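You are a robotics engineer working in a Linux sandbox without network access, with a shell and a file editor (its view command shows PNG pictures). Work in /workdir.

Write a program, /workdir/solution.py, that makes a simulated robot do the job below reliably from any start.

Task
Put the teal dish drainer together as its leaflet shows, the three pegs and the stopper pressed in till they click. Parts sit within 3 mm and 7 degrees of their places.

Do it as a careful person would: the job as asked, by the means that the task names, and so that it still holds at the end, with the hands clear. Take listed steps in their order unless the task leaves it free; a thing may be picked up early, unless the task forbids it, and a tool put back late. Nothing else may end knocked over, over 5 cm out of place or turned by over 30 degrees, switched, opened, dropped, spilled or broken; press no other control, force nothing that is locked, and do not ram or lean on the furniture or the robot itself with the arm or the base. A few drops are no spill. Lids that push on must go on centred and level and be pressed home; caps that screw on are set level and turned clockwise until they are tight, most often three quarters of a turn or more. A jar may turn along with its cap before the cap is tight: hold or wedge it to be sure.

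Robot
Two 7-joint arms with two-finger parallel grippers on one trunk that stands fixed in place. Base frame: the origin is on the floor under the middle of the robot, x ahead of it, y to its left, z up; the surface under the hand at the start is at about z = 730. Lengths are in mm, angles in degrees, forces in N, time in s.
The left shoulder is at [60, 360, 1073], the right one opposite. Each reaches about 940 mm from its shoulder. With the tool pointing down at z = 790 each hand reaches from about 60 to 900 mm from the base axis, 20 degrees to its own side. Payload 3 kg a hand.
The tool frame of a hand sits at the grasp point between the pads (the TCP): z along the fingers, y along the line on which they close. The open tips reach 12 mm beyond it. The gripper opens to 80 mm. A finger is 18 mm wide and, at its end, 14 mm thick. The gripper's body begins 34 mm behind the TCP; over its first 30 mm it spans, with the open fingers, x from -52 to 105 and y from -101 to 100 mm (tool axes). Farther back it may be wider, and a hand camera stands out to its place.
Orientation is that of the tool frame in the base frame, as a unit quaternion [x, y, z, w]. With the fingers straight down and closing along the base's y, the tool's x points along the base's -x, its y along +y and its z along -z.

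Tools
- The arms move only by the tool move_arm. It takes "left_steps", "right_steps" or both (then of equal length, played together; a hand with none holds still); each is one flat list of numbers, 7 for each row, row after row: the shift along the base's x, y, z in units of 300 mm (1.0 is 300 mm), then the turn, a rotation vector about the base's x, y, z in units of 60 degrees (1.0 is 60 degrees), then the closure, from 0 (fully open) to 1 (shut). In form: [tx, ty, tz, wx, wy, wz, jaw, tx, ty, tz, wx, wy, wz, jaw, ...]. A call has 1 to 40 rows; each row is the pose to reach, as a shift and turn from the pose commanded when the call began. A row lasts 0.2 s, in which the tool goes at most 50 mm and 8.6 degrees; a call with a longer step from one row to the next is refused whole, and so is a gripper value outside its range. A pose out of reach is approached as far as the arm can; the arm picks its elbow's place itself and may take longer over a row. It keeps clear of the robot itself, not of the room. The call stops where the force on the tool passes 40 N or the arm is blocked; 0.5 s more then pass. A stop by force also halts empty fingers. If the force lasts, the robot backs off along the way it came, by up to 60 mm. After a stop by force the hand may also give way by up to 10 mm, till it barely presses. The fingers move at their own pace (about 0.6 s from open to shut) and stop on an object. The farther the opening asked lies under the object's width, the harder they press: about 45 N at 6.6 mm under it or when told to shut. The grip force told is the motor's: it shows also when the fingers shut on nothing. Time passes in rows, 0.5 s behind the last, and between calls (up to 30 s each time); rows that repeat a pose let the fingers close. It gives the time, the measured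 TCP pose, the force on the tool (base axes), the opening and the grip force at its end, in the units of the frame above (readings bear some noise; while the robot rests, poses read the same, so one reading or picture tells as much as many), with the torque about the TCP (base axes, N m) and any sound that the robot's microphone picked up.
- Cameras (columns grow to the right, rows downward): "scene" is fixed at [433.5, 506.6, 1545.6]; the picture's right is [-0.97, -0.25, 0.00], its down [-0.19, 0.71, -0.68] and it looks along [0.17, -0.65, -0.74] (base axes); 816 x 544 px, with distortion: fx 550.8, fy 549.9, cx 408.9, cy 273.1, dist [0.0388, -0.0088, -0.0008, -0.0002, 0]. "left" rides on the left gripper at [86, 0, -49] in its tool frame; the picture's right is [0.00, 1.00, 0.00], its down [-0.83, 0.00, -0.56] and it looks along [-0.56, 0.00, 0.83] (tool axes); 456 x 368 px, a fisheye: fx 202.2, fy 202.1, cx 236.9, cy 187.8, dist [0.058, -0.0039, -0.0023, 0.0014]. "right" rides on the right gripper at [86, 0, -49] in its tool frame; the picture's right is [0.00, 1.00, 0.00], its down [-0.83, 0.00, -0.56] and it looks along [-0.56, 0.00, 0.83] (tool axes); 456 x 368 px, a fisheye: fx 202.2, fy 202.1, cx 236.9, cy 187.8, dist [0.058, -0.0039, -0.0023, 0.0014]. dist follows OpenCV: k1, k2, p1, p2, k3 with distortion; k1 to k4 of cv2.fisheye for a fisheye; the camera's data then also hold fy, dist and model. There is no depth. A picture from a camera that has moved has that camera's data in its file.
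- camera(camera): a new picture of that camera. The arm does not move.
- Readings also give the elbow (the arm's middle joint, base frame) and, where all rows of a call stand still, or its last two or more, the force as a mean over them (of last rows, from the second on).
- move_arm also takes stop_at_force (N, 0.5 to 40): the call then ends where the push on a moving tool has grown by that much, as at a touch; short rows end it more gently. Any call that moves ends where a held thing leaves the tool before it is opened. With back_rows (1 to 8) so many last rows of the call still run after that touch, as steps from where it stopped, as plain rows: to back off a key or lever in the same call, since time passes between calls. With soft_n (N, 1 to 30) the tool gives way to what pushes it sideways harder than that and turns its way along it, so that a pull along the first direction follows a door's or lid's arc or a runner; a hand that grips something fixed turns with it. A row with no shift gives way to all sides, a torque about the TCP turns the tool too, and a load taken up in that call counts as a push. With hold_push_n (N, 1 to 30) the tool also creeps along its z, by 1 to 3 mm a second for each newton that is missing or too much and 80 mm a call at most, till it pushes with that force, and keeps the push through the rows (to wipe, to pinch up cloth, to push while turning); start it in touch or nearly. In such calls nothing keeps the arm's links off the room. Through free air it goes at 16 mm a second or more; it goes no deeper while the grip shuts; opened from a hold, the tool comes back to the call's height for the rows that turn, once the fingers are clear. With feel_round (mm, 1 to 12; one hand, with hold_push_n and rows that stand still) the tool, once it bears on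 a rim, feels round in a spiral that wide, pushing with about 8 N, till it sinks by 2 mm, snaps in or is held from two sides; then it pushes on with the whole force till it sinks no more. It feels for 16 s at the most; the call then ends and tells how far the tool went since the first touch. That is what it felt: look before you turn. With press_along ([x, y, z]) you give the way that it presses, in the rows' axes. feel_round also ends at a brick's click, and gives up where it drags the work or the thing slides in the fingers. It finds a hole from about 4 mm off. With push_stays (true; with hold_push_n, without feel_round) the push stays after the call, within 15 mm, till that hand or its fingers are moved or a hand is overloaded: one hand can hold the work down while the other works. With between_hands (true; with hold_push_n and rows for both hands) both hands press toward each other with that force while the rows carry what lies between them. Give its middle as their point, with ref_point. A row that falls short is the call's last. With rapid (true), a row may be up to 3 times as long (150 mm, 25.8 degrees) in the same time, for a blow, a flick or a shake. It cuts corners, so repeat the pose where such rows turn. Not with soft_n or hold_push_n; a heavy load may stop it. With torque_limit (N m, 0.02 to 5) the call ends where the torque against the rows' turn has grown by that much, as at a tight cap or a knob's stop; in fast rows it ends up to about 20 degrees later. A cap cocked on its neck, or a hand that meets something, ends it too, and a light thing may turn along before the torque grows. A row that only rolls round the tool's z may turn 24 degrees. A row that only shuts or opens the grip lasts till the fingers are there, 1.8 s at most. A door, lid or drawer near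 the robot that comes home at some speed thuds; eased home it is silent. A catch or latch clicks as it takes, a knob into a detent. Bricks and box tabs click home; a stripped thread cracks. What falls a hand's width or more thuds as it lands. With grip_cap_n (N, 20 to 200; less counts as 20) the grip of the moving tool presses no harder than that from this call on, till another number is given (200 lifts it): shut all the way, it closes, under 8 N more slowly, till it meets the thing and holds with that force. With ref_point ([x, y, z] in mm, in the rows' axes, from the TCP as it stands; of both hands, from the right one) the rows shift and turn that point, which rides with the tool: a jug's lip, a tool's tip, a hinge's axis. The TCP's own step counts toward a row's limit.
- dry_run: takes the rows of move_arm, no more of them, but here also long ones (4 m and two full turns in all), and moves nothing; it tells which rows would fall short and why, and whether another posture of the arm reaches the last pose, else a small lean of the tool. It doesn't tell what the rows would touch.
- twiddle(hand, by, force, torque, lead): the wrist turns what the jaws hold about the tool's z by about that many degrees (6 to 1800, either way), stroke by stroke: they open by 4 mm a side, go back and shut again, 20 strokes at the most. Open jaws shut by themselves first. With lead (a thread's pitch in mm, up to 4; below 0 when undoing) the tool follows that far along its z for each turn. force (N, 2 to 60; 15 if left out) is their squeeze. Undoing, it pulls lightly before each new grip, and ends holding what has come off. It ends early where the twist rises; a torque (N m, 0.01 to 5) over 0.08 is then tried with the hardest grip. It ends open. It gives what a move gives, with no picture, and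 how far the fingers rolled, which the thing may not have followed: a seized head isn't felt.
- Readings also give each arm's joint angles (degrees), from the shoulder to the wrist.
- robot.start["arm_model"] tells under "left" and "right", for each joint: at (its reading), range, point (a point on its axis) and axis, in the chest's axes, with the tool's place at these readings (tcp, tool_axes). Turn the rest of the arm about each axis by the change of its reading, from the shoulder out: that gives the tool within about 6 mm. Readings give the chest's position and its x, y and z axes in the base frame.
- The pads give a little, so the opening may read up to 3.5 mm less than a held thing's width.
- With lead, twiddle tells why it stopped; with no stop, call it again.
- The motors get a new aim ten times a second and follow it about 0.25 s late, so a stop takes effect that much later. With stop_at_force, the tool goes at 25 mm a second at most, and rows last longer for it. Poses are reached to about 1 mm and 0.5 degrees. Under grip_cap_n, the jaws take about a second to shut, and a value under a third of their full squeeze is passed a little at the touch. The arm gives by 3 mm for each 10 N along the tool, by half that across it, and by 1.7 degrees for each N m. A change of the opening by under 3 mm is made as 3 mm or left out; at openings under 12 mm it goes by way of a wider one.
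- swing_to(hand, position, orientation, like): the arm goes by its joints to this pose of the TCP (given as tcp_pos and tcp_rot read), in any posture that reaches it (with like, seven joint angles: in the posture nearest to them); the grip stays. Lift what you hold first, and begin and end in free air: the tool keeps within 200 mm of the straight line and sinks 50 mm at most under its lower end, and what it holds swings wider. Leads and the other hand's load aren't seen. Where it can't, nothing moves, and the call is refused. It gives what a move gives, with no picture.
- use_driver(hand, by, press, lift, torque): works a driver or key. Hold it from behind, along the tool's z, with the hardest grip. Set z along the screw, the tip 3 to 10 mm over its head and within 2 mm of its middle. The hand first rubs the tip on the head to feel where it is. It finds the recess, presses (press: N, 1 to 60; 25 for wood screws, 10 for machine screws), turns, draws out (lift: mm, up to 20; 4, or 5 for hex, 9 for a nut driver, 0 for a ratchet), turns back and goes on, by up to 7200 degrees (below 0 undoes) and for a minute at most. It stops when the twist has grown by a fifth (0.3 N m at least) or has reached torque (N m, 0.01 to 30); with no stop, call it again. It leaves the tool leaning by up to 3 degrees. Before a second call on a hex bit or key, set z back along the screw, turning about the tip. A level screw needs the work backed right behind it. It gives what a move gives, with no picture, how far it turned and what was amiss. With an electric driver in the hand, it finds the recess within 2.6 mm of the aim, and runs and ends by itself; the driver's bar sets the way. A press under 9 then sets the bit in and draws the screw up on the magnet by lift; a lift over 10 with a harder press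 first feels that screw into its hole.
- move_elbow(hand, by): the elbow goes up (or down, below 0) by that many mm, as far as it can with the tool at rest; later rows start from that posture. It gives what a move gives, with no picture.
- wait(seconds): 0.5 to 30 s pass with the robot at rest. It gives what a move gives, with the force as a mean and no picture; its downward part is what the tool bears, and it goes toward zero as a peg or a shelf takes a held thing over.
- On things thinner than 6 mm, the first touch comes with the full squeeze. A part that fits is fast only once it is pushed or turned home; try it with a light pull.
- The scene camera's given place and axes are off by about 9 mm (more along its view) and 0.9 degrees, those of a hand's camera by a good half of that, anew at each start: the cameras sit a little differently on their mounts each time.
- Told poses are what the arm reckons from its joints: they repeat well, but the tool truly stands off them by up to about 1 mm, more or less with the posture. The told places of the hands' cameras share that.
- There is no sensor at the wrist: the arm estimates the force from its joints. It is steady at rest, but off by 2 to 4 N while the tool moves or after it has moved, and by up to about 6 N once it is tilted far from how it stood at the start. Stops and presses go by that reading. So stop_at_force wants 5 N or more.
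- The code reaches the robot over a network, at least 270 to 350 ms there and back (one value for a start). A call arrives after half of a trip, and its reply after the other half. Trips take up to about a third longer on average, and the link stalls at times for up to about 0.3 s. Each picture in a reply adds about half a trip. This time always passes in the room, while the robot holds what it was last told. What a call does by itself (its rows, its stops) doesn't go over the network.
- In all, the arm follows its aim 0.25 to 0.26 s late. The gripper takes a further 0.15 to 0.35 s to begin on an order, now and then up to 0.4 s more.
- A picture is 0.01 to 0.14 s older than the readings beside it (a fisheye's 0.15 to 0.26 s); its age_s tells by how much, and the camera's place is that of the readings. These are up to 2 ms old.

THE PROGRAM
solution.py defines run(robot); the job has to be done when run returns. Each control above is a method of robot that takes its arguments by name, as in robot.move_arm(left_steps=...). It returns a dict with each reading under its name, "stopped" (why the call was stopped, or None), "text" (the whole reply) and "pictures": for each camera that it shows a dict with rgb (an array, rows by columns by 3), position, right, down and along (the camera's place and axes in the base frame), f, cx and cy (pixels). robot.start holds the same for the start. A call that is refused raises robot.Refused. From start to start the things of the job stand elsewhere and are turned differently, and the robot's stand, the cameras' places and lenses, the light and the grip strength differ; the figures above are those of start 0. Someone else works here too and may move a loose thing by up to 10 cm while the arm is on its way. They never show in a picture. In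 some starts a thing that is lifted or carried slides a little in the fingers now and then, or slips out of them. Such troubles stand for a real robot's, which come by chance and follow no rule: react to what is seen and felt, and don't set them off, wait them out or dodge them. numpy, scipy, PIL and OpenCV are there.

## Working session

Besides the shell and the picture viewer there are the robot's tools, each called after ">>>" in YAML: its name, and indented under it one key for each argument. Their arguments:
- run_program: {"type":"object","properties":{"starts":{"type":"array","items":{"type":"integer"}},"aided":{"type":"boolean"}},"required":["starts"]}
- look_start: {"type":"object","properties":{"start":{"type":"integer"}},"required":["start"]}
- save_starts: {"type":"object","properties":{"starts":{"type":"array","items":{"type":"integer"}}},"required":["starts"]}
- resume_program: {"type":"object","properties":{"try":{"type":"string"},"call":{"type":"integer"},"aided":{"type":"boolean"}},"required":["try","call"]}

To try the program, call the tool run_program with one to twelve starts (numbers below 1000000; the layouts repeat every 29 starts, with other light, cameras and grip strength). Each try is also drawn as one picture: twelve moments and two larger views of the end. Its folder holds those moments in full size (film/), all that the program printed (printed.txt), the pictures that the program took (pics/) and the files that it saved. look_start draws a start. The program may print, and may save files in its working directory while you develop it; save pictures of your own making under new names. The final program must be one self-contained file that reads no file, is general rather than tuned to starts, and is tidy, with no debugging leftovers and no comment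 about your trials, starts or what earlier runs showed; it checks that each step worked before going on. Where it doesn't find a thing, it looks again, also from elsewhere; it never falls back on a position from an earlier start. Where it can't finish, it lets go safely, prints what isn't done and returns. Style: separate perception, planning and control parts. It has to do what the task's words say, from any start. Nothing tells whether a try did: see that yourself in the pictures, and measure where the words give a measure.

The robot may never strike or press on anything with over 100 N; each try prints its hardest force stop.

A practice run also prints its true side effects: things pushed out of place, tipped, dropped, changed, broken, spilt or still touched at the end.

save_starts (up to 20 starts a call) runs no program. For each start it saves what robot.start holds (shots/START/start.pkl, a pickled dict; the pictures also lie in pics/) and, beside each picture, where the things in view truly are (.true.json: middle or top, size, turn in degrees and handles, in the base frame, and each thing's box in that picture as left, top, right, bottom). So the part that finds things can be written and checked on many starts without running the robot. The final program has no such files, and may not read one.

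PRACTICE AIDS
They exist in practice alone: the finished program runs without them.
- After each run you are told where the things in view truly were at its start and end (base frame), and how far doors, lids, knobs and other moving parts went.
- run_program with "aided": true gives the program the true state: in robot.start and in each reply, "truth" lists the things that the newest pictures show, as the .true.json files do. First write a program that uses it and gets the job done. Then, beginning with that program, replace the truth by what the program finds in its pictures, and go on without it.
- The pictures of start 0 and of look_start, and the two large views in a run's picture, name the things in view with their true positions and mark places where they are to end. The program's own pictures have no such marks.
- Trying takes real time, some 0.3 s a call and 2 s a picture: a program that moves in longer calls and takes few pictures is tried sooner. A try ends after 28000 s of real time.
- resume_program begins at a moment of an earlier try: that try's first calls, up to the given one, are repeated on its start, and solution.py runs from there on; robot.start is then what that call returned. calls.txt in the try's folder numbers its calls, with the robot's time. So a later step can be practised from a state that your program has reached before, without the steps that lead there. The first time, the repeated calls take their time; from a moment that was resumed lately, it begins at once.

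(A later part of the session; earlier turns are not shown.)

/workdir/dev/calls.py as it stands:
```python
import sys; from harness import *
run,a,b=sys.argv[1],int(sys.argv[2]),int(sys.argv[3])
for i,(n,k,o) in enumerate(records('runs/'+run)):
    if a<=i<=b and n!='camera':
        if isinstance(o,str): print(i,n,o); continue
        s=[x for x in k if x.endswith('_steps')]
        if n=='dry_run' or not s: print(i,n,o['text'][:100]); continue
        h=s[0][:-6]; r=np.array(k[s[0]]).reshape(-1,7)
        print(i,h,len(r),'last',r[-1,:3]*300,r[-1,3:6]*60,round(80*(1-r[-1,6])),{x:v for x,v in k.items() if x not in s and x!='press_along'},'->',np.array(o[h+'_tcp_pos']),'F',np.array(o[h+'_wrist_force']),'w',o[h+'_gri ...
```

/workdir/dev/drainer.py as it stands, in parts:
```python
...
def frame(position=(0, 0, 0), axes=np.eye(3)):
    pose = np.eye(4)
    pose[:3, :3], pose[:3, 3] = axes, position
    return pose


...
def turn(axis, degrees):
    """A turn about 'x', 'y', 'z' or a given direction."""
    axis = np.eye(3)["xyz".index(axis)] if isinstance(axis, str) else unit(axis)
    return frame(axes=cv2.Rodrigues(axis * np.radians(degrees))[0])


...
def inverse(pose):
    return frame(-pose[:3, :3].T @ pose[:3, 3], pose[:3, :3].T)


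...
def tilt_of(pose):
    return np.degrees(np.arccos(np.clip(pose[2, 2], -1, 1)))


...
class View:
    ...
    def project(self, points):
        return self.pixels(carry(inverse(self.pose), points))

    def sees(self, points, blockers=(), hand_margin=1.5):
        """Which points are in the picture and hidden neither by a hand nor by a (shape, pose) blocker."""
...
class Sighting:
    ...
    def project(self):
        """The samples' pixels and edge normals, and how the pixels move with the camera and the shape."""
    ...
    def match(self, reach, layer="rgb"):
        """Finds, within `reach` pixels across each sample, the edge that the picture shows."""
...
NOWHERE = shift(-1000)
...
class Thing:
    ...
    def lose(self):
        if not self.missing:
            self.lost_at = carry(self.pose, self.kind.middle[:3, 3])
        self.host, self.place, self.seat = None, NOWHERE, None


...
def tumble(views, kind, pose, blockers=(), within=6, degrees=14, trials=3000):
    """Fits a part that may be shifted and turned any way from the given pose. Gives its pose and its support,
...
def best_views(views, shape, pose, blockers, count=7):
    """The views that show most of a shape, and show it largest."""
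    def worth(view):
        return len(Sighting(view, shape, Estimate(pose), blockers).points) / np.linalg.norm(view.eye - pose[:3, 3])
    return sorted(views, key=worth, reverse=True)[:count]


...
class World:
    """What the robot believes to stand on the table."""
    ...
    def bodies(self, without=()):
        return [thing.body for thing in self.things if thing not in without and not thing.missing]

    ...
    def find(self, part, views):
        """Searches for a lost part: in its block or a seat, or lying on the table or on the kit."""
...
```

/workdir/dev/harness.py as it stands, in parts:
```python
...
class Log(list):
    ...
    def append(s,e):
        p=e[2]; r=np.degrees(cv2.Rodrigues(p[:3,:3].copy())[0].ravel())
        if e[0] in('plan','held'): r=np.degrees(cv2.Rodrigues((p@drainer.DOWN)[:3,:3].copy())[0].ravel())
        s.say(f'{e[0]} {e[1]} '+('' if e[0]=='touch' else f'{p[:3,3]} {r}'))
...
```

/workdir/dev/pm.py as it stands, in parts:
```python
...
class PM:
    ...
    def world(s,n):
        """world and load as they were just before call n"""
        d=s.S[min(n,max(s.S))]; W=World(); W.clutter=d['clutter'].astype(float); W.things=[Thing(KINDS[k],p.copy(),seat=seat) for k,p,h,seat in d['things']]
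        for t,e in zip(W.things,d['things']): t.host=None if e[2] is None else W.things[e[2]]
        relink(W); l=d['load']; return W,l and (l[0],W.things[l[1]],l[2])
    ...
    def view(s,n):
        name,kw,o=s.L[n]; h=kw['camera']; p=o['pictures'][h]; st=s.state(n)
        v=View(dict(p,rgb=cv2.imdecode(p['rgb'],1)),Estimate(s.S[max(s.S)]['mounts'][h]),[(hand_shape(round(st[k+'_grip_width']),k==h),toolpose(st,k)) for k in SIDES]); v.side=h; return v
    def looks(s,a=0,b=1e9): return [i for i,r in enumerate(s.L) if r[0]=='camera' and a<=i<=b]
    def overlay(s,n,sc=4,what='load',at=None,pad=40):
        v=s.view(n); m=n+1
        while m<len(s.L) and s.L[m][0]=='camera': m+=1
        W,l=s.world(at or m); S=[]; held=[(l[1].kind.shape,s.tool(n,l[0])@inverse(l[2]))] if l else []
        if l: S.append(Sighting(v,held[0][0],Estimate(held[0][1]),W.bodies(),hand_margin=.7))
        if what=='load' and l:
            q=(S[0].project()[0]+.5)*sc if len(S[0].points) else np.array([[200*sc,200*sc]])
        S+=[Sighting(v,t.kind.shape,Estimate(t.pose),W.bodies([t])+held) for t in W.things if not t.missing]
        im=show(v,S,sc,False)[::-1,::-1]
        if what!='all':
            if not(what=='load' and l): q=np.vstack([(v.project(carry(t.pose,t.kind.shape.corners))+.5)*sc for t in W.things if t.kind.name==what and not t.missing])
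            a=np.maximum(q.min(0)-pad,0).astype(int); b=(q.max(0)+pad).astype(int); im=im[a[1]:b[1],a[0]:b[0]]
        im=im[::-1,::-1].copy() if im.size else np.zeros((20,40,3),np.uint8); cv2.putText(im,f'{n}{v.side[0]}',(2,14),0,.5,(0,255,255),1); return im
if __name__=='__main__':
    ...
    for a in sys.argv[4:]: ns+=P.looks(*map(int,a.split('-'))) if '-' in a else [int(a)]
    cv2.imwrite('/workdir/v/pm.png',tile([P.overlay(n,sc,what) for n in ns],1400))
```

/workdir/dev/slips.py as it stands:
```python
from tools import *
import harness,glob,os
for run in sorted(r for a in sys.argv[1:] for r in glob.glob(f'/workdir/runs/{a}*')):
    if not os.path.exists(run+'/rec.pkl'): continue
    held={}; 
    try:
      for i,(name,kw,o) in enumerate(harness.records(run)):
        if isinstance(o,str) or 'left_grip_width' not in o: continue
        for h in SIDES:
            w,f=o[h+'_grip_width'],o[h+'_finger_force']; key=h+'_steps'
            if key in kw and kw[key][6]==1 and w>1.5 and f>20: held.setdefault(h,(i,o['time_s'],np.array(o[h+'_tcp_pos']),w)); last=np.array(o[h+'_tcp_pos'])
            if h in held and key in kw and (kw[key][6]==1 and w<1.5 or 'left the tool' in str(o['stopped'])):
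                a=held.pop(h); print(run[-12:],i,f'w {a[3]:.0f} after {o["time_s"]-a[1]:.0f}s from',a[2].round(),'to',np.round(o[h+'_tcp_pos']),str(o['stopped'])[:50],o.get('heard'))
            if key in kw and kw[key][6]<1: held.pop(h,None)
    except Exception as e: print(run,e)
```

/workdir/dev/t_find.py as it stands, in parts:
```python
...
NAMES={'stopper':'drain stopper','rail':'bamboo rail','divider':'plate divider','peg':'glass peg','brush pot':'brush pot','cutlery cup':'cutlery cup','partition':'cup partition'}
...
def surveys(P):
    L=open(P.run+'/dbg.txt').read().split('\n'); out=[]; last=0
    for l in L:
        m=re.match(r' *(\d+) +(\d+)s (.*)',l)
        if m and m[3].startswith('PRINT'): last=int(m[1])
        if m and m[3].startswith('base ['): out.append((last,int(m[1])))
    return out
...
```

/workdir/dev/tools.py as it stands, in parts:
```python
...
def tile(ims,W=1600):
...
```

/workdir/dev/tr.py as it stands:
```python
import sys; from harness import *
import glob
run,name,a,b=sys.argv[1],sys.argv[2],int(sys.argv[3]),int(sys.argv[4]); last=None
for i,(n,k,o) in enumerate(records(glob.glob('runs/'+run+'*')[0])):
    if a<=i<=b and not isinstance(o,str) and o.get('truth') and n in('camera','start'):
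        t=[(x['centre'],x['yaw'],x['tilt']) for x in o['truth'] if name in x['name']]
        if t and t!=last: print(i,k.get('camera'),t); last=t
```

```bash
cd /workdir && ./py dev/tr.py 027_start236 "stopper" 0 900 | cut -c1-120; ./py dev/calls.py 027_start236 166 175 | cut -c1-220; ./py dev/calls.py 027_start236 264 296 | cut -c1-220
```

```text
0 None [([764.0, -408.0, 739.0], -121.0, 0)]
57 left [([461.0, -46.0, 751.0], -152.0, 125)]
179 left [([463.0, 0.0, 752.0], -166.0, 122)]
277 right [([461.0, -21.0, 770.0], -157.0, 138)]
287 right [([461.0, -20.0, 753.0], -157.0, 140)]
299 left [([460.0, -20.0, 753.0], -157.0, 142)]
397 right [([462.0, -22.0, 770.0], -154.0, 134)]
407 right [([462.0, -22.0, 754.0], -154.0, 135)]
671 right [([462.0, -22.0, 770.0], -147.0, 129)]
681 right [([461.0, -22.0, 753.0], -148.0, 131)]
694 left [([462.0, -22.0, 753.0], -148.0, 128)]
792 left [([462.0, -22.0, 753.0], -145.0, 126)]
166 dry_run every row is in reach
167 left 16 last [  12.8 -476.9 -176.9] [ -0.9   0.3 -47.5] 46 {} -> [462.9 -47.4 873.3] F [-0.7  0.4 -0.2] w 45.9  
168 left 14 last [ -0.1   0.6 -60.5] [ 0.2 -0.3  0.1] 46 {'stop_at_force': 7.0} -> [462.6 -46.4 813.2] F [-1.1  1.3  0.5] w 45.9  
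170 left 7 last [  0.3  -0.3 -28.4] [-0.1  0.4 12. ] 46 {'stop_at_force': 7.0} -> [463.1 -47.  784.5] F [ 0.1  1.  -1.4] w 45.9  
171 left 6 last [ -0.2   0.3 -24.9] [ 0.2  0.1 -0.2] 46 {'stop_at_force': 7.0} -> [462.  -46.2 762.1] F [-0.6  0.1  0.7] w 45.9  stopped in row 6 (left hand): the force on the tool changed 
172 left 5 last [0. 0. 0.] [0. 0. 0.] 0 {} -> [461.8 -46.2 762.2] F [-0.5  0.3  0.7] w 21.4  
173 left 5 last [ 0.  0. 26.] [0. 0. 0.] 0 {} -> [462.2 -46.3 788.1] F [-1.2  0.8 -0.5] w 21.4  
174 left 22 last [ 57.8  46.7 222.1] [-58.  -30.5 -48.2] 0 {} -> [491.7 -22.4 946.6] F [-1.6 -1.   0.3] w 0.0 thud stopped in row 14 (left hand): the held thing left the tool;
175 left 16 last [-41.7 452.4 103.4] [18.6 29.  62.3] 0 {} -> [ 449.3  430.  1049.5] F [ 0.1 -0.6  0.3] w 0.0  
264 swing_to time_s: 694.9
left_tcp_pos: [449.9, 429.8, 1050.1]
left_tcp_rot: [0.0, 1.0, 0.0, 0.002]
left_wrist_f
265 dry_run every row is in reach
266 right 15 last [  12.8  428.9 -180.2] [ 9.   0.4 64.3] 44 {} -> [462.8  -0.3 869.5] F [-0.9  0.4  0.8] w 44.0  
267 right 13 last [  0.3  -0.6 -59.8] [0.4 0.1 0.1] 44 {'stop_at_force': 7.0} -> [463.3  -1.4 810.1] F [-0.7 -0.7  0.7] w 44.0  
269 right 7 last [ -0.5   0.9 -28.4] [-0.2  0.3 -0.8] 44 {'stop_at_force': 7.0} -> [462.5  -0.6 781.7] F [-0.3 -0.4  0.7] w 44.0  
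270 right 6 last [  0.3   0.1 -20.8] [ 0.3 -0.4 -0.3] 44 {'stop_at_force': 7.0} -> [463.1  -0.3 761.2] F [-2.7 -0.3  1.1] w 44.0  
271 right 5 last [0. 0. 0.] [0. 0. 0.] 0 {} -> [463.1  -0.3 761.3] F [-2.7 -0.3  1. ] w 23.2  
272 right 5 last [ 0.  0. 26.] [0. 0. 0.] 0 {} -> [463.1  -0.6 786.6] F [-2.1 -0.5 -1. ] w 23.2  
273 right 10 last [ -2.6 -18.7  96. ] [-16.2  -1.3   7.4] 0 {} -> [460.8 -19.2 882.6] F [-0.4 -0.1 -0.6] w 23.2  
274 right 22 last [  -0.3   -0.1 -105. ] [ 0.1 -0.2 -0.3] 0 {'stop_at_force': 7.0} -> [460.3 -19.2 777.4] F [-2.8 -0.3  0.2] w 23.2  
275 dry_run every row is in reach
276 left 17 last [ -33.8 -285.1 -122.6] [-16.2 -21.1 -73.8] 80 {} -> [416.2 145.  927.4] F [-2.2 -0.5  0.5] w 80.0  
279 right 3 last [-0.2 -0.5 -4.9] [-0.6 -0.  -0.3] 0 {'stop_at_force': 7} -> [460.1 -19.7 773.2] F [-1.2 -0.7 -0.5] w 23.2  
280 right 3 last [-0.2 -0.4 -5. ] [-0.1 -0.1  0.2] 0 {'stop_at_force': 7} -> [459.5 -20.5 767.4] F [-2.5 -0.1  1.6] w 23.2  
281 right 8 last [  0.4   0.4 -10.2] [0.7 0.3 0.2] 0 {'stop_at_force': 6} -> [459.9 -19.  761.7] F [-1.5 -0.5  0.1] w 23.2  stopped in row 8 (right hand): the force on the tool changed
282 right 8 last [0. 0. 0.] [0. 0. 0.] 0 {'hold_push_n': 10} -> [459.7 -18.2 761. ] F [-6.  -1.   9.5] w 23.2  
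283 right 8 last [0. 0. 0.] [0. 0. 0.] 0 {'hold_push_n': 20} -> [459.7 -18.  760.7] F [-9.1 -3.9 19.9] w 23.2  
284 right 8 last [0. 0. 0.] [0. 0. 0.] 0 {'hold_push_n': 2} -> [459.8 -18.5 761.3] F [-0.9  1.4  2.4] w 23.2  
285 right 5 last [0. 0. 0.] [0. 0. 0.] 28 {} -> [459.8 -19.1 761.1] F [-2.4  0.3 -0.1] w 28.5  
286 right 8 last [ 0.   0.  58.4] [0. 0. 0.] 28 {} -> [459.8 -19.2 819.4] F [-1.1  0.6 -0.4] w 28.5  
288 left 17 last [ 33.8 285.1 122.6] [16.1 20.8 73.8] 80 {} -> [ 449.9  430.2 1049.8] F [0.6 0.8 0.7] w 80.0  
289 right 16 last [  -9.9 -410.7  230.9] [  5.6  -8.4 -69.8] 28 {} -> [ 450.  -429.8 1050.5] F [-0.1  0.2  0.6] w 28.5  
290 dry_run every row is in reach
291 right 15 last [  10.5  410.  -186. ] [ 0.1 -0.1 85.2] 0 {} -> [460.3 -19.4 863.6] F [ 0. -1. -1.] w 0.0  
292 right 13 last [  0.2  -0.4 -59.1] [ 0.1  0.1 -0.2] 0 {'stop_at_force': 7.0} -> [460.9 -20.3 804.5] F [-2.4  0.5  2. ] w 0.0  
294 right 7 last [ -0.6   0.7 -28. ] [0.1 0.1 0.6] 0 {'stop_at_force': 7.0} -> [460.2 -19.5 777.1] F [-0.8 -1.2  0.3] w 0.0  
295 right 10 last [  0.1  -0.1 -13.6] [-0.  -0.3  0.1] 0 {'stop_at_force': 6} -> [460.3 -19.4 776.7] F [-0.9 -1.   0.7] w 0.0  stopped in row 3 (right hand): the force on the tool changed
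296 right 7 last [ 0.  0. 40.] [0. 0. 0.] 0 {} -> [460.9 -20.  816.1] F [-1.1 -0.2 -0.7] w 0.0  
```

```bash
cd /workdir && export OMP_NUM_THREADS=1 && ./py dev/slips.py 02 | cut -c1-200
```

```text
022_start128 55 w 22 after 12s from [ 867. -298.  753.] to [511. 112. 778.] stopped in row 14 (right hand): the held thing lef None
022_start148 262 w 5 after 2s from [774. 236. 810.] to [774. 236. 835.] stopped in row 5 (left hand): the held thing left  None
022_start151 49 w 21 after 4s from [ 880. -376.  754.] to [ 865. -371.  840.] stopped in row 4 (right hand): the held thing left None
023_start125 99 w 22 after 10s from [ 425. -232.  750.] to [503. -58. 776.] stopped in row 22 (right hand): the held thing lef None
023_start134 420 w 45 after 4s from [ 619. -328.  774.] to [ 618. -328.  889.] stopped in row 5 (right hand): the held thing left None
024_start150 305 w 22 after 4s from [486.  50. 743.] to [492.  40. 897.] stopped in row 9 (left hand): the held thing left  thud
024_start171 452 w 58 after 4s from [ 502. -198.  798.] to [ 502. -198.  904.] stopped in row 4 (right hand): the held thing left None
027_start215 144 w 5 after 2s from [722. 269. 810.] to [722. 269. 836.] stopped in row 5 (left hand): the held thing left  None
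027_start233 623 w 58 after 5s from [ 367. -235.  798.] to [ 496. -148.  914.] stopped in row 10 (right hand): the held thing lef thud
027_start233 747 w 58 after 4s from [ 363. -157.  756.] to [ 368. -151.  892.] stopped in row 6 (left hand): the held thing left  None
027_start236 174 w 21 after 5s from [462. -46. 762.] to [492. -22. 947.] stopped in row 14 (left hand): the held thing left thud
027_start245 120 w 20 after 2s from [809. 278. 745.] to [810. 278. 772.] stopped in row 5 (left hand): the held thing left  None
```

```bash
cd /workdir && export OMP_NUM_THREADS=1 && cat > dev/crop.py <<'E'
"""crop.py RUN x y z half_mm calls... : raw crops round a point, with the overlay beside"""
from pm import *
P=PM(sys.argv[1]); c=np.array(list(map(float,sys.argv[2:5]))); half=float(sys.argv[5]); ns=[]; T=int(__import__('os').environ.get('T',170))
for a in sys.argv[6:]: ns+=P.looks(*map(int,a.split('-'))) if '-' in a else [int(a)]
out=[]
for n in ns:
    v=P.view(n); q=v.project(c[None])[0]; r=max(6,half*202/np.linalg.norm(v.eye-c))
    if not v.sees(c[None])[0] or r<float(__import__('os').environ.get('MINR',0)): continue
    M=np.array([[T/2/r,0,T/2-q[0]*T/2/r],[0,T/2/r,T/2-q[1]*T/2/r]]); im=cv2.warpAffine(v.picture['rgb'],M,(T,T),flags=cv2.INTER_CUBIC)[::-1,::-1,::-1]
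    im=(255*(im/255.)**float(__import__('os').environ.get('G',.7))).astype(np.uint8).copy(); cv2.putText(im,f'{n}{v.side[0]}',(2,14),0,.5,(0,255,255),1); out.append(im)
cv2.imwrite('/workdir/v/pm.png',tile(out,1200))
E
MINR=22 ./py dev/crop.py 027_start236 463 0 752 30 176-290
```

```text
(no output)
```

View /workdir/v/pm.png

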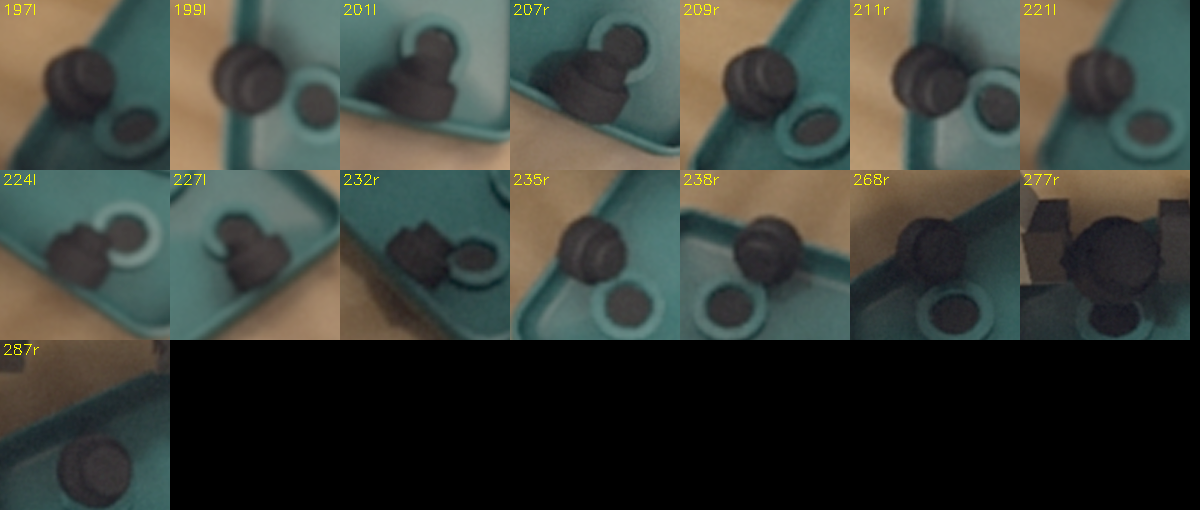

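```bash
cd /workdir && python3 dev/summ.py 027 248 | cut -c1-2600; ./py dev/tr.py 027_start248 "divider" 190 820 | cut -c1-260 | head -30;  ./py dev/tr.py 027_start248 "drainer base" 0 2600 | cut -c1-100 | head -30
```

```text
027_start248  |43 sto r4.9 t4.4 p1.5 @78 NOTE thumb 2.0 True  [0. 0. 0.] [0. 0. 0.] |82 rai l5.1 t0.1 p0.1 |107 DRA l3.1 |121 rai l3.1 t-0.1 p-0.2 |147 div l3.0 t-0.3 p-0.3 |173 div l4.3 t-0.1 p-0.1 |200 div l4.3 @209 heard thud @210 NOTE DROPPED divider at [574.3 -72.5 926. ] @210 PRINT Looking again, as it was dropped for a test. placed 0.30 div [ 0.2 -0.8 0.9] [-0.6 -0.8 -0.2] @319 NOTE find divider [0.15, 0.72] [574.4 -64.5 755.8] [-17.7 -15.6  80.1] @400 NOTE find divider [0.75, 0.29] [549.  -66.8 740.1] [  5.3  -4.4 -99.2] |401 REL l14.8 @407 PRINT Looking again, as the fingers did not close on the divider. placed 0.75 par [-0.3 -1.7 -0.6] [-0.9 0.3 0.1] @472 NOTE find divider [0.62, 0.52] [547.7 -66.4 740.3] [  5.3  -4.  -99.3] @538 NOTE find divider [0.1, 0.08, 0.34] [577.9 -62.5 753.5] [-11.3 -30.5  82.9] @538 PRINT Looking again, as no hand can get at the divider. @643 NOTE find divider [0.62, 0.13, 0.14, 0.11, 0.33] [547.7 -67.3 740.6] [  3.6  -5.4 -99.5] @709 NOTE find divider [0.45, 0.1, 0.08, 0.34] [544.6 -64.8 744. ] [  1.8   1.5 -99.9] |710 div l3.5 t16.3 t15.6 t15.6 t14.7 t15.5 t15.2 t15.4 t14.8 t15.5 t15.3 t15.1 t15.1 t14.8 t15.3 @812 PRINT Looking again, as the divider does not go in. t-0.2 p-0.3 placed 0.69 div [ 0.9 2.6 -0.6] [2.6 0.9 0.5] @938 NOTE find divider [0.4] [350.9 496.1 742.5] [-46.3 -82.4 126.3] |939 div l3.5 t15.1 t15.2 t15.3 t14.9 t14.8 t15.2 t15.2 t15.3 t15.0 t15.2 @1017 base 0.66 [ 2.6 -1.3 0. ] t14.8 t15.1 t14.6 t15.5 @1041 PRINT Looking again, as the divider does not go in. t-0.1 p-0.2 placed 0.66 div [ 1.3 2.3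 -0.3] [1.9 0.2 0.5] @1167 NOTE find divider [0.28] [527.1 -72.8 828.8] [-94.8 118.4 -10.8] |1168 div l3.5 t15.4 t15.4 t15.0 t14.3 t14.9 t15.0 t14.9 t15.5 t15.5 t15.0 t14.9 t14.3 t14.8 t15.4 @1268 PRINT Looking again, as the divider does not go in. t0.1 p0.1 placed 0.68 div [ 1.1 2. -0.2] [1.9 0.6 0.4] @1392 NOTE find divider [0.08, 0.31] [530.9 -61.7 840.6] [125.6 108.1  21.7] |1393 div l3.5 t15.9 t15.6 t15.0 t15.2 t15.4 t14.7 t14.7 t14.8 t15.3 t14.9 t14.6 t14.8 t14.7 t15.3 @1493 PRINT Looking again, as the divider does not go in. t0.0 p0.0 placed 0.45 div [0.9 2.3 0.9] [ 3.3 -0.4 -0.1] @1619 NOTE find divider [0.29, 0.09, 0.24] [547.4 -61.  741.8] [  3.6  -4.6 -98.9] |1620 div l3.5 t15.1 t15.8 t15.7 t15.2 t14.8 t15.5 t15.1 t15.2 t15.2 t15.7 t15.4 t14.9 t14.9 t15.3 @1723 PRINT Looking again, as the divider does not go in. t0.2 p0.2 placed 0.63 div [ 0.9 2.2 -0.3] [2. 0.5 0.5] @1849 NOTE find divider [0.09, 0.09, 0.27] [509.7 -68.5 836.4] [128.2 109.5  32.7] |1850 div l3.5 t16.0 t15.4 t15.5 t15.1 t15.7 t15.7 t

196 left [([520.0, -63.0, 782.0], -99.0, 0), ([548.0, -68.0, 782.0], -99.0, 0), ([537.0, 248.0, 778.0], -75.0, 0), ([576.0, 258.0, 778.0], -75.0, 0), ([615.0, 269.0, 778.0], -75.0, 0)]
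202 left [([520.0, -63.0, 782.0], -99.0, 0), ([548.0, -68.0, 782.0], -99.0, 0), ([537.0, 248.0, 778.0], -75.0, 0), ([576.0, 258.0, 778.0], -75.0, 0), ([615.0, 269.0, 778.0], -75.0, 0), ([537.0, 248.0, 741.0], -75.0, 0)]
214 left [([520.0, -63.0, 782.0], -99.0, 0), ([544.0, -67.0, 782.0], -99.0, 6), ([559.0, -63.0, 794.0], -99.0, 22), ([576.0, 258.0, 778.0], -75.0, 0), ([615.0, 269.0, 778.0], -75.0, 0), ([537.0, 248.0, 741.0], -75.0, 0)]
220 left [([520.0, -63.0, 782.0], -99.0, 0), ([544.0, -67.0, 782.0], -99.0, 6), ([559.0, -63.0, 794.0], -99.0, 22), ([576.0, 258.0, 778.0], -75.0, 0), ([615.0, 269.0, 778.0], -75.0, 0)]
223 right [([520.0, -63.0, 782.0], -99.0, 0), ([544.0, -67.0, 782.0], -99.0, 6), ([559.0, -63.0, 794.0], -99.0, 22), ([576.0, 258.0, 778.0], -75.0, 0), ([615.0, 269.0, 778.0], -75.0, 0), ([537.0, 248.0, 741.0], -75.0, 0)]
225 right [([520.0, -63.0, 782.0], -99.0, 0), ([544.0, -67.0, 782.0], -99.0, 6), ([559.0, -63.0, 794.0], -99.0, 22), ([576.0, 258.0, 778.0], -75.0, 0), ([615.0, 269.0, 778.0], -75.0, 0)]
234 left [([520.0, -63.0, 782.0], -99.0, 0), ([544.0, -67.0, 782.0], -99.0, 6), ([559.0, -63.0, 794.0], -99.0, 22), ([576.0, 258.0, 778.0], -75.0, 0), ([615.0, 269.0, 778.0], -75.0, 0), ([537.0, 248.0, 741.0], -75.0, 0)]
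236 left [([520.0, -63.0, 782.0], -99.0, 0), ([544.0, -67.0, 782.0], -99.0, 6), ([559.0, -63.0, 794.0], -99.0, 22), ([576.0, 258.0, 778.0], -75.0, 0), ([615.0, 269.0, 778.0], -75.0, 0)]
238 left [([520.0, -63.0, 782.0], -99.0, 0), ([544.0, -67.0, 782.0], -99.0, 6), ([559.0, -63.0, 794.0], -99.0, 22), ([576.0, 258.0, 778.0], -75.0, 0), ([615.0, 269.0, 778.0], -75.0, 0), ([537.0, 248.0, 741.0], -75.0, 0)]
240 left [([520.0, -63.0, 782.0], -99.0, 0), ([544.0, -67.0, 782.0], -99.0, 6), ([559.0, -63.0, 794.0], -99.0, 22), ([576.0, 258.0, 778.0], -75.0, 0), ([615.0, 269.0, 778.0], -75.0, 0)]
245 right [([520.0, -63.0, 782.0], -99.0, 0), ([544.0, -67.0, 782.0], -99.0, 6), ([559.0, -63.0, 794.0], -99.0, 22), ([576.0, 258.0, 778.0], -75.0, 0), ([615.0, 269.0, 778.0], -75.0, 0), ([537.0, 248.0, 741.0], -75.0, 0)]
247 right [([520.0, -63.0, 782.0], -99.0, 0), ([544.0, -67.0, 782.0], -99.0, 6), ([559.0, -63.0, 794.0], -99.0, 22), ([576.0, 258.0, 778.0], -75.0, 0), ([615.0, 269.0, 778.0], -75.0, 0)]
267 right [([520.0, -63.0, 782.0], -99.0, 0), ([544.0, -67.0, 782.0], -99.0, 6), ([559.0, -63.0, 794.0], -99.0, 22), ([576.0, 258.0, 778.0], -75.0, 0), ([615.0, 269.0, 778.0], -75.0, 0), ([537.0, 248.0, 741.0], -75.0, 0)]
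270 right [([520.0, -63.0, 782.0], -99.0, 0), ([544.0, -67.0, 782.0], -99.0, 6), ([559.0, -63.0, 794.0], -99.0, 22), ([576.0, 258.0, 778.0], -75.0, 0), ([615.0, 269.0, 778.0], -75.0, 0)]
278 left [([520.0, -63.0, 782.0], -99.0, 0), ([544.0, -67.0, 782.0], -99.0, 6), ([559.0, -63.0, 794.0], -99.0, 22), ([576.0, 258.0, 778.0], -75.0, 0), ([615.0, 269.0, 778.0], -75.0, 0), ([537.0, 248.0, 741.0], -75.0, 0)]
295 right [([520.0, -63.0, 782.0], -99.0, 0), ([544.0, -67.0, 782.0], -99.0, 6), ([559.0, -63.0, 794.0], -99.0, 22), ([576.0, 258.0, 778.0], -75.0, 0), ([615.0, 269.0, 778.0], -75.0, 0)]
300 left [([520.0, -63.0, 782.0], -99.0, 0), ([544.0, -67.0, 782.0], -99.0, 6), ([559.0, -63.0, 794.0], -99.0, 22), ([576.0, 258.0, 778.0], -75.0, 0), ([615.0, 269.0, 778.0], -75.0, 0), ([537.0, 248.0, 741.0], -75.0, 0)]
322 left [([520.0, -63.0, 782.0], -99.0, 0), ([544.0, -67.0, 782.0], -99.0, 6), ([559.0, -63.0, 794.0], -99.0, 22), ([576.0, 258.0, 778.0], -75.0, 0), ([615.0, 269.0, 778.0], -75.0, 0)]
333 right [([520.0, -63.0, 782.0], -99.0, 0), ([544.0, -67.0, 782.0], -99.0, 6), ([559.0, -63.0, 794.0], -99.0, 22), ([576.0, 258.0, 778.0], -75.0, 0), ([615.0, 269.0, 778.0], -75.0, 0), ([537.0, 248.0, 741.0], -75.0, 0)]
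336 right [([520.0, -63.0, 782.0], -99.0, 0), ([544.0, -67.0, 782.0], -99.0, 6), ([559.0, -63.0, 794.0], -99.0, 22), ([576.0, 258.0, 778.0], -75.0, 0), ([615.0, 269.0, 778.0], -75.0, 0)]
350 left [([520.0, -63.0, 782.0], -99.0, 0), ([544.0, -67.0, 782.0], -99.0, 6), ([559.0, -63.0, 794.0], -99.0, 22), ([576.0, 258.0, 778.0], -75.0, 0), ([615.0, 269.0, 778.0], -75.0, 0), ([537.0, 248.0, 741.0], -75.0, 0)]
358 right [([520.0, -63.0, 782.0], -99.0, 0), ([544.0, -67.0, 782.0], -99.0, 6), ([559.0, -63.0, 794.0], -99.0, 22), ([576.0, 258.0, 778.0], -75.0, 0), ([615.0, 269.0, 778.0], -75.0, 0)]
366 left [([520.0, -63.0, 782.0], -99.0, 0), ([544.0, -67.0, 782.0], -99.0, 6), ([559.0, -63.0, 794.0], -99.0, 22), ([576.0, 258.0, 778.0], -75.0, 0), ([615.0, 269.0, 778.0], -75.0, 0), ([537.0, 248.0, 741.0], -75.0, 0)]
383 right [([520.0, -63.0, 782.0], -99.0, 0), ([544.0, -67.0, 782.0], -99.0, 6), ([559.0, -63.0, 794.0], -99.0, 22), ([576.0, 258.0, 778.0], -75.0, 0), ([615.0, 269.0, 778.0], -75.0, 0)]
388 left [([520.0, -63.0, 782.0], -99.0, 0), ([544.0, -67.0, 782.0], -99.0, 6), ([559.0, -63.0, 794.0], -99.0, 22), ([576.0, 258.0, 778.0], -75.0, 0), ([615.0, 269.0, 778.0], -75.0, 0), ([537.0, 248.0, 741.0], -75.0, 0)]
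403 left [([520.0, -63.0, 782.0], -99.0, 0), ([544.0, -67.0, 782.0], -99.0, 6), ([559.0, -63.0, 794.0], -99.0, 22), ([576.0, 258.0, 778.0], -75.0, 0), ([615.0, 269.0, 778.0], -75.0, 0)]
411 left [([519.0, -63.0, 782.0], -99.0, 0), ([544.0, -67.0, 782.0], -99.0, 6), ([560.0, -69.0, 788.0], -99.0, 23), ([576.0, 258.0, 778.0], -75.0, 0), ([615.0, 269.0, 778.0], -75.0, 0), ([537.0, 248.0, 741.0], -75.0, 0)]
417 left [([519.0, -63.0, 782.0], -99.0, 0), ([544.0, -67.0, 782.0], -99.0, 6), ([560.0, -69.0, 788.0], -99.0, 23), ([576.0, 258.0, 778.0], -75.0, 0), ([615.0, 269.0, 778.0], -75.0, 0)]
420 right [([519.0, -63.0, 782.0], -99.0, 0), ([544.0, -67.0, 782.0], -99.0, 6), ([560.0, -69.0, 788.0], -99.0, 23), ([576.0, 258.0, 778.0], -75.0, 0), ([615.0, 269.0, 778.0], -75.0, 0), ([537.0, 248.0, 741.0], -75.0, 0)]
422 right [([519.0, -63.0, 782.0], -99.0, 0), ([544.0, -67.0, 782.0], -99.0, 6), ([560.0, -69.0, 788.0], -99.0, 23), ([576.0, 258.0, 778.0], -75.0, 0), ([615.0, 269.0, 778.0], -75.0, 0)]
0 None [([529.0, -32.0, 740.0], 171.0, 0)]
729 left [([528.0, -31.0, 740.0], 171.0, 0)]
743 left [([527.0, -30.0, 740.0], 171.0, 0)]
774 left [([526.0, -30.0, 740.0], 171.0, 0)]
819 left [([525.0, -30.0, 740.0], 171.0, 0)]
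971 left [([524.0, -29.0, 740.0], 171.0, 0)]
1009 left [([523.0, -29.0, 740.0], 171.0, 0)]
1016 left [([521.0, -28.0, 740.0], 171.0, 0)]
1023 left [([520.0, -27.0, 740.0], 171.0, 0)]
1030 left [([520.0, -28.0, 740.0], 171.0, 0)]
1048 left [([519.0, -27.0, 740.0], 170.0, 0)]
1187 left [([519.0, -27.0, 740.0], 171.0, 0)]
1194 left [([518.0, -26.0, 740.0], 171.0, 0)]
1214 left [([517.0, -26.0, 740.0], 171.0, 0)]
1245 left [([517.0, -25.0, 740.0], 171.0, 0)]
1251 left [([516.0, -25.0, 740.0], 171.0, 0)]
1412 left [([515.0, -24.0, 740.0], 171.0, 0)]
1419 left [([514.0, -24.0, 740.0], 171.0, 0)]
1426 left [([513.0, -23.0, 740.0], 171.0, 0)]
1433 left [([511.0, -23.0, 740.0], 171.0, 0)]
1458 left [([510.0, -23.0, 740.0], 171.0, 0)]
1470 left [([509.0, -23.0, 740.0], 171.0, 0)]
1500 left [([508.0, -22.0, 740.0], 171.0, 0)]
1645 left [([506.0, -22.0, 740.0], 171.0, 0)]
1652 left [([505.0, -21.0, 740.0], 171.0, 0)]
1684 left [([503.0, -22.0, 740.0], 171.0, 0)]
1698 left [([501.0, -20.0, 740.0], 170.0, 0)]
1705 left [([500.0, -19.0, 740.0], 171.0, 0)]
1712 left [([499.0, -19.0, 740.0], 171.0, 0)]
1730 left [([497.0, -19.0, 740.0], 171.0, 0)]
```

```bash
cd /workdir && python3 dev/summ.py 027 240 254 233 245 | sed 's/ t-\?0\.[0-9] p-\?0\.[0-9]//g' | cut -c1-3000; ./py dev/tr.py 027_start240 "partition" 500 1200 | cut -c1-100
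```

```text
027_start233  |45 sto r3.0 @55 heard thud @56 NOTE DROPPED stopper at [ 534.  -122.7  882.5] @56 PRINT Looking again, as it was dropped for a test. |100 sto r4.4 t1.2 p1.0 placed 0.50 sto [0. 0.4 0.4] [-0.4 0.4 0. ] @132 NOTE thumb 2.2 True  [0. 0. 0.] [0. 0. 0.] |136 rai l4.5 |163 rai l8.3 |191 div l3.2 |217 div l3.4 |243 div l3.8 |270 div l3.8 |296 div l3.4 |323 peg r2.5 t1.8 p1.6 |348 peg r2.5 @356 heard thud @357 NOTE DROPPED peg at [ 758.2 -117.7  924.2] @357 PRINT Looking again, as it was dropped for a test. @474 NOTE find peg [0.07, 0.08, 0.73] [ 736.4 -128.9  737. ] [ 38.8 -82.3 -25.8] |476 RES r6.0 @490 NOTE meet (0.74, 0.51) [-0.4  1.3  1.2] [ 0.6 -0.2  0.1] SLID1@504(0.53,0.65 [-1.8 0.5 2.3]) t2.0 p1.9 |518 peg r2.8 t2.1 p1.9 |545 bru r2.5 |571 cut r2.6 @574 cutlery cup 0.19 [-3.3 -7.1 0. ] @574 PRINT Looking again, as the cutlery cup is not where it was. |616 cut r2.6 @623 heard thud @623 STOP stopped in row 10 (right hand): the held thing left the tool; the commanded pose is n @623 PRINT Looking again, as a part slipped out of the right hand. @733 NOTE find cutlery cup [0.07, 0.69] [ 393.1 -151.7  758.3] [ 122.2   10.4 -122.2] |738 RES l2.0 @747 STOP stopped in row 6 (left hand): the held thing left the tool; the commanded pose is now @747 PRINT Looking again, as a part slipped out of the left hand. @855 NOTE find cutlery cup [0.7] [ 453.5 -219.8  758.3] [ 55.  -87.9 -87.9] |857 RES l2.0 @872 NOTE meet (0.68, 0.44) [ 3.9 -1.5 -1.6] [-0.8 -0.3 -0.2] |898 par r2.7 @964 PRINT The drainer is together. @964 cpu 553 mem 493 

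027_start240  |47 sto r3.0 t4.1 p0.3 |74 rai r7.3 @83 heard thud @84 NOTE DROPPED rail at [735.   -5.2 876.6] @84 PRINT Looking again, as it was dropped for a test. @135 NOTE find rail [0.13, 0.12, 0.74] [750.2  -8.9 740. ] [68.8 70.  70. ] |136 DRA l1.9 |149 RES l3.2 @164 NOTE meet (0.79, 0.79) [ 0.8  1.1 -0.9] [-0.7 -0.2 -0.1] SLID1@178(0.52,0.82 [ 1.3 -0.2 2.1]) |190 DRA r3.1 |204 rai l3.2 |231 div l3.4 |257 div l4.7 |283 div l4.7 |310 div l3.9 |336 div l4.3 |363 peg r2.5 t1.1 p1.0 |391 peg r2.7 t2.4 p2.1 |416 peg r3.5 t2.3 p2.1 |443 bru r2.5 |467 cut r2.8 t7.6 t7.4 |503 par r2.8 @512 heard thud @513 NOTE DROPPED partition at [ 699.8 -148.3  931.2] @513 PRINT Looking again, as it was dropped for a test. @588 NOTE find partition [0.71] [ 589.8 -104.9  750.6] [87.1 61.6 95.5] @588 PRINT Looking again, as no hand can get at the partition. @652 NOTE find partition [0.75] [ 590.  -104.9  750.8] [-53.1  75.9 -40.9] @652 PRINT Looking again, as no hand can get at the partition. @715 NOTE find partition [0.13, 0.73] [ 589.8 -105.   750.6] [-53.7  75.6 -41.6] @715 PRINT Looking again, as no hand can get at the partition. @778 NOTE find partition [0.74] [ 589.7 -104.9  750.6] [-53.6  75.6 -41.6] @778 PRINT Looking again, as no hand can get at the partition. @842 NOTE find partition [0.03, 0.28] [689.  -85.8 759.9] [ 29.2 -85.6 -17.5] @842 PRINT Looking again, as no partition is to be seen. @927 NOTE find partition [0.03, 0.75] [ 589.9 -104.9  750.4] [86.7 62.  95.2] @927 PRINT Looking again, as no hand can get at the partition. @990 NOTE find partition [0.72] [ 589.9 -105.1  750.6] [87.  61.7 95.4] @990 PRINT Looking again, as no hand can get at the partition. @1054 NOTE find partition [0.07, 0.75] [ 589.9 -104.9  750.9] [-52.9  76.  -40.8] @1054 PRINT Looking again, as no hand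 can get at the partition. @1117 NOTE find partition [0.12, 0.74] [ 589.8 -105.1  750.6] [-53.7  75.5 -41.4] @1117 PRINT Looking again, as no hand can get at the partition. @1180 NOTE find partition [0.71] [ 589.9 -105.   750.6] [-53.7  75.6 -41.6] @1180 PRINT Looking again, as no hand can get at the partition. @1180 PRINT Not built in: partition @1180 cpu 830 mem 491 

027_start245  |48 sto r3.0 t1.4 p1.2 |76 rai l3.7 |101 DRA l2.6 |113 rai l2.6 @120 STOP stopped in row 5 (left hand): the held thing left the tool; the commanded pose is now @120 PRINT Looking again, as a part slipped out of the left hand. |164 rai l2.7 |191 div l3.4 |215 div l4.0 |242 div l4.0 |269 div l4.0 |294 div l3.6 |319 peg r2.5 @328 heard thud, thud @329 NOTE DROPPED peg at [578.9  77.2 924.6] @329 PRINT Looking again, as it was dropped for a test. @447 NOTE find peg [0.07, 0.06, 0.05, 0.06, 0.73] [570.5 129.1 736.9] [  65.9  -95.6 -113.3] |449 RES l7.5 @463 NOTE meet (0.6, 0.46) [-1.4  0.2  0.6] [ 1.7  0.3 -0.1] t12.1 p1.9 |489 peg r2.9 t1.5 p1.4 |517 peg r3.4 t2.2 p1.7 |545 bru r2.5 @555 heard thud @556 NOTE DROPPED brush pot at [ 561.4 -249.1  889.2] @556 PRINT Looking again, as it was dropped for a test. |601 bru r2.5 |627 cut r2.7 |651 par r2.7 @716 PRINT The drainer is together. @716 cpu 316 mem 490 

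027_start254  |47 sto r3.0 t2.0 p1.9 placed 0.48 sto [-0.1 0.1 1.1] [ 0.4 -0.2 0. ] @81 NOTE thumb 2.1 True  [0. 0. 0.] [0. 0. 0.] |85 rai l4.9 |110 DRA l2.8 |124 rai l2.5 |151 div l3.4 |178 div l3.9 |204 div l4.6 |231 div l4.6 |257 div l4.3 |283 peg r4.0 t2.2 p2.0 |308 peg r3.9 t12.5 p2.2 placed 0.79 peg [ 0.2 -0.3 2.2] [0.8 0.6 0. ] |333 peg r4.2 @342 heard thud @343 NOTE DROPPED peg at [ 673.6 -100.2  926.8] @343 PRINT Looking again, as it was dropped for a test. @446 NOTE find peg [0.08, 0.64] [ 696.  -105.8  742.1] [  8.5 -96.3 109.7] |448 RES r7.2 @453 PRINT Looking again, as the right hand met something on its way to the peg. @553 NOTE find peg [0.03, 0.7] [ 695.5 -105.8  742.1] [ 20.  -91.2  98.8] |555 RES r5.0 @560 PRINT Looking again, as the right hand met something on its way to the peg. @663 NOTE find peg [0.06, 0.03, 0.66] [ 695.9 -105.4  742.1] [ 24.  -88.3  94.1] |665 RES r4.8 @679 NOTE meet (0.63, 0.51) [-0.9  0.6 -1.3] [-1.1 -1.5 -0.5] SLID1@694(0.64,0.72 [-0.2 -0.4 -1.8]) t2.8 p2.6 |709 bru r2.5 |735 cut r3.0 t7.9 |765 par r2.6 @773 heard thud @774 NOTE DROPPED partition at [ 707.4 -303.2  931.6] @774 PRINT Looking again, as it was dropped for a test. @861 NOTE find partition [0.77] [ 706.4 -274.3  753.1] [-58.7 -59.1 -74.9] |862 REL r2.8 |878 par r3.9 @882 partition 0.56 [-8.8 -0.4 -0. ] SLID1@893(0.38,0.5 [ 1.3 0.6 21.2]) t63.0 p62.1 SLID1@902(0.41,0.52 [ 2.4 0.3 14.9]) t69.3 p69.0 weak0.38 t83.6 weak0.4 t82.9 @919 PRINT Looking again, as something is in the way of the partition. t20.7 @933 slotted block 0.55 [ 2.1 -0.2 0. ] t20.6 t20.8 @945 slotted block 0.53 [-0.2 -0.5 0. ] t20.3 t20.2 t20.1 t20.2 @969 slotted block 0.54 [-0.2 -1. 0. ] t20.2 t19.8 t19.6 SLID1@987(0.64,0.71 [ 3.2 -0.4 19.1]) placed 0.73 cut [ 1.7 0.1 -0.1] [ 0. 0.2 -0.1] placed 0.22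 par [ 1.4 -0.3 -0.8] [ 0.2 -2.2 -1.2] @1050 NOTE find partition [0.03, 0.03, 0.69] [ 711.5 -292.8  762.5] [ 68.1 -70.   68.1] |1051 REL r4.8 |1068 RES l1.8 @1081 NOTE meet (0.72, 0.72) [ 7.8 -0.1  0.6] [-0.3 -3.3  0.1] t74.7 t79.7 t75.7 t79.7 t79.5 t79.6 t79.6 t79.8 t79.2 t79.3 t79.2 t78.9 t79.5 t79.6 @1176 PRINT Looking again, as the partition does not go in. t20.5 t20.5 t20.6 placed 0.59 bru [ 0. 1.2 -0.1] [ 0.3 0.6 -0. ] |1254 par r2.6 @1256 slotted block 0.53 [6.6 0.1 0. ] t81.8 weak0.53 t81.3 @1276 PRINT Looking again, as something is in the way of the partition. t19.4 t19.7 t19.7 placed 0.73 par [-1.4 0.8 -1. ] [ 2.4 -0.1 -0.5] |1354 par r2.6 @1356 slotted block 0.36 [ 2.4 -3.3 0. ] @1356 PRINT Looking again, as the partition is not where it was. placed 0.75 par [-3.1 -0.6 0.5] [ 1.9 -0.2 -0.1] @1410 NOTE find partition [0.74, 0.71] [ 709.8 -334.5  736.3] [ 1.5  1.5 87.6] |1411 par r2.6 t75.5 @1483 PRINT The drainer is together. @1483 cpu 765 mem 490 

505 right [([773.0, -376.0, 786.0], -52.0, 0)]
516 left [([639.0, -98.0, 750.0], 99.0, 90)]
```

```bash
cd /workdir && export OMP_NUM_THREADS=1 && cat > dev/fcase.py <<'E'
"""cases for World.find: every recorded call of find with its views, world and truth"""
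from t_find import *
def cases(run):
    P=PM(run); L=open(P.run+'/dbg.txt').read().split('\n'); last=0; first=None
    for l in L:
        m=re.match(r' *(\d+) +(\d+)s (.*)',l)
        if not m: continue
        if m[3].startswith('base ['): last=int(m[1]); first=first or last
        if m[3].startswith('NOTE find'): yield P,first,last,int(m[1]),m[3][10:m[3].index(' [')]
def load(P,first,last,n,name):
    W,_=P.world(n); W.scenery=ndimage.binary_dilation(P.world(first+1)[0].clutter>0,iterations=6)
    ns=P.looks(0,last)[-18:]+P.looks(last+1,n); V=[P.view(k) for k in ns]
    T={(tuple(x['centre']),x['tilt'],x['yaw']) for k in ns for x in P.L[k][2].get('truth') or [] if x['name']==NAMES[name]}
    part=[t for t in W.things if t.kind.name==name and (t.place is NOWHERE or t.stray)]
    return W,V,part[0] if part else None,T
def case(run,n):
    return load(*[c for c in cases(run) if c[3]==n][0])
E
cat > /tmp/a.py <<'E'
from fcase import *
W,V,part,T=case('027_start236',int(sys.argv[1])); print(T,len(V)); drainer.DEBUG=D=[]
t0=time.time(); W.find(part,V); print(time.time()-t0,[e[1] for e in D if e[0] in('cands','embed')])
part.lose(); c=np.array(list(T)[0][0]); kind=part.kind; B=W.bodies(); near=best_views(V,kind.shape,frame(c),B); res=[]
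for k in range(40):
    z=1-2*(k+.5)/40; a=k*137.5; g=frame(c)@turn('z',a)@turn('y',np.degrees(np.arccos(z)))@inverse(kind.middle)
    p,b=tumble(near,kind,g,B,trials=200); res.append((round(b,2),round(tilt_of(p)),p[:3,2].round(1),(p@kind.middle)[:3,3].round()))
for r in sorted(res,key=lambda r:-r[0])[::2][:12]: print(r)
print(time.time()-t0)
E
./py /tmp/a.py 264; ./py /tmp/a.py 382
```

```text
{((461.0, -46.0, 751.0), 125, -152.0), ((463.0, 0.0, 752.0), 122, -166.0)} 30
62.05139470100403 [array([0.6]), array([0.2]), array([0.2]), [(array([465.,   5., 739.]), 14, 0.65), (array([465.,   5., 739.]), 14, 0.65), (array([461.,   5., 740.]), 18, 0.62), (array([464.,  -7., 760.]), 134, 0.57), (array([465.,  -8., 756.]), 117, 0.57), (array([463.,   6., 739.]), 16, 0.5), (array([465.,   6., 739.]), 17, 0.58), (array([465.,  -7., 759.]), 130, 0.57), (array([465.,  -8., 757.]), 121, 0.58), (array([462.,   3., 763.]), 170, 0.4), (array([467.,   2., 763.]), 162, 0.44)]]
(0.3, 156, array([ 0.2,  0.4, -0.9]), array([461., -44., 739.]))
(0.27, 72, array([-0.3,  0.9,  0.3]), array([458., -44., 741.]))
(0.26, 101, array([-1. , -0.2, -0.2]), array([461., -42., 743.]))
(0.24, 96, array([ 1. , -0.2, -0.1]), array([458., -41., 741.]))
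(0.23, 37, array([-0.3,  0.5,  0.8]), array([464., -49., 747.]))
(0.23, 104, array([ 0.4, -0.9, -0.2]), array([463., -46., 748.]))
(0.22, 59, array([-0.7, -0.5,  0.5]), array([466., -47., 748.]))
(0.22, 109, array([ 0.7, -0.6, -0.3]), array([463., -47., 748.]))
(0.21, 111, array([ 0.7,  0.6, -0.4]), array([455., -45., 744.]))
(0.21, 162, array([-0.1, -0.3, -1. ]), array([457., -43., 745.]))
(0.2, 137, array([-0.6,  0.4, -0.7]), array([453., -45., 747.]))
(0.19, 73, array([ 0.3, -0.9,  0.3]), array([464., -47., 747.]))
67.52376055717468
{((461.0, -20.0, 753.0), 140, -157.0), ((460.0, -20.0, 753.0), 142, -157.0)} 30
65.05099081993103 [array([0.6]), array([0.3]), array([0.3]), [(array([463., -19., 739.]), 11, 0.74), (array([463., -19., 739.]), 11, 0.73), (array([463., -19., 739.]), 14, 0.73), (array([463., -19., 740.]), 14, 0.73), (array([463., -18., 739.]), 10, np.float64(0.7)), (array([463., -19., 739.]), 12, np.float64(0.68)), (array([462., -26., 760.]), 141, 0.64), (array([464., -19., 739.]), 15, 0.72), (array([464., -18., 740.]), 17, 0.72), (array([463., -19., 739.]), 13, np.float64(0.71)), (array([462., -26., 761.]), 142, 0.67), (array([459., -20., 764.]), 171, 0.55), (array([462., -22., 762.]), 158, 0.58)]]
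(0.74, 16, array([-0.3, -0. ,  1. ]), array([461., -18., 748.]))
(0.73, 14, array([-0.2,  0. ,  1. ]), array([461., -18., 748.]))
(0.69, 21, array([-0.3,  0.1,  0.9]), array([462., -19., 748.]))
(0.67, 143, array([-0.1,  0.6, -0.8]), array([461., -20., 753.]))
(0.63, 79, array([0.7, 0.6, 0.2]), array([459., -20., 751.]))
(0.61, 17, array([ 0.1, -0.3,  1. ]), array([460., -18., 749.]))
(0.61, 73, array([-0.8, -0.5,  0.3]), array([462., -18., 752.]))
(0.61, 79, array([0.7, 0.7, 0.2]), array([459., -20., 751.]))
(0.61, 157, array([-0.3,  0.3, -0.9]), array([461., -19., 753.]))
(0.59, 39, array([-0.6,  0.1,  0.8]), array([462., -19., 750.]))
(0.59, 105, array([ 0. ,  1. , -0.3]), array([460., -20., 751.]))
(0.58, 56, array([-0.2, -0.8,  0.6]), array([461., -15., 749.]))
70.37645864486694
```

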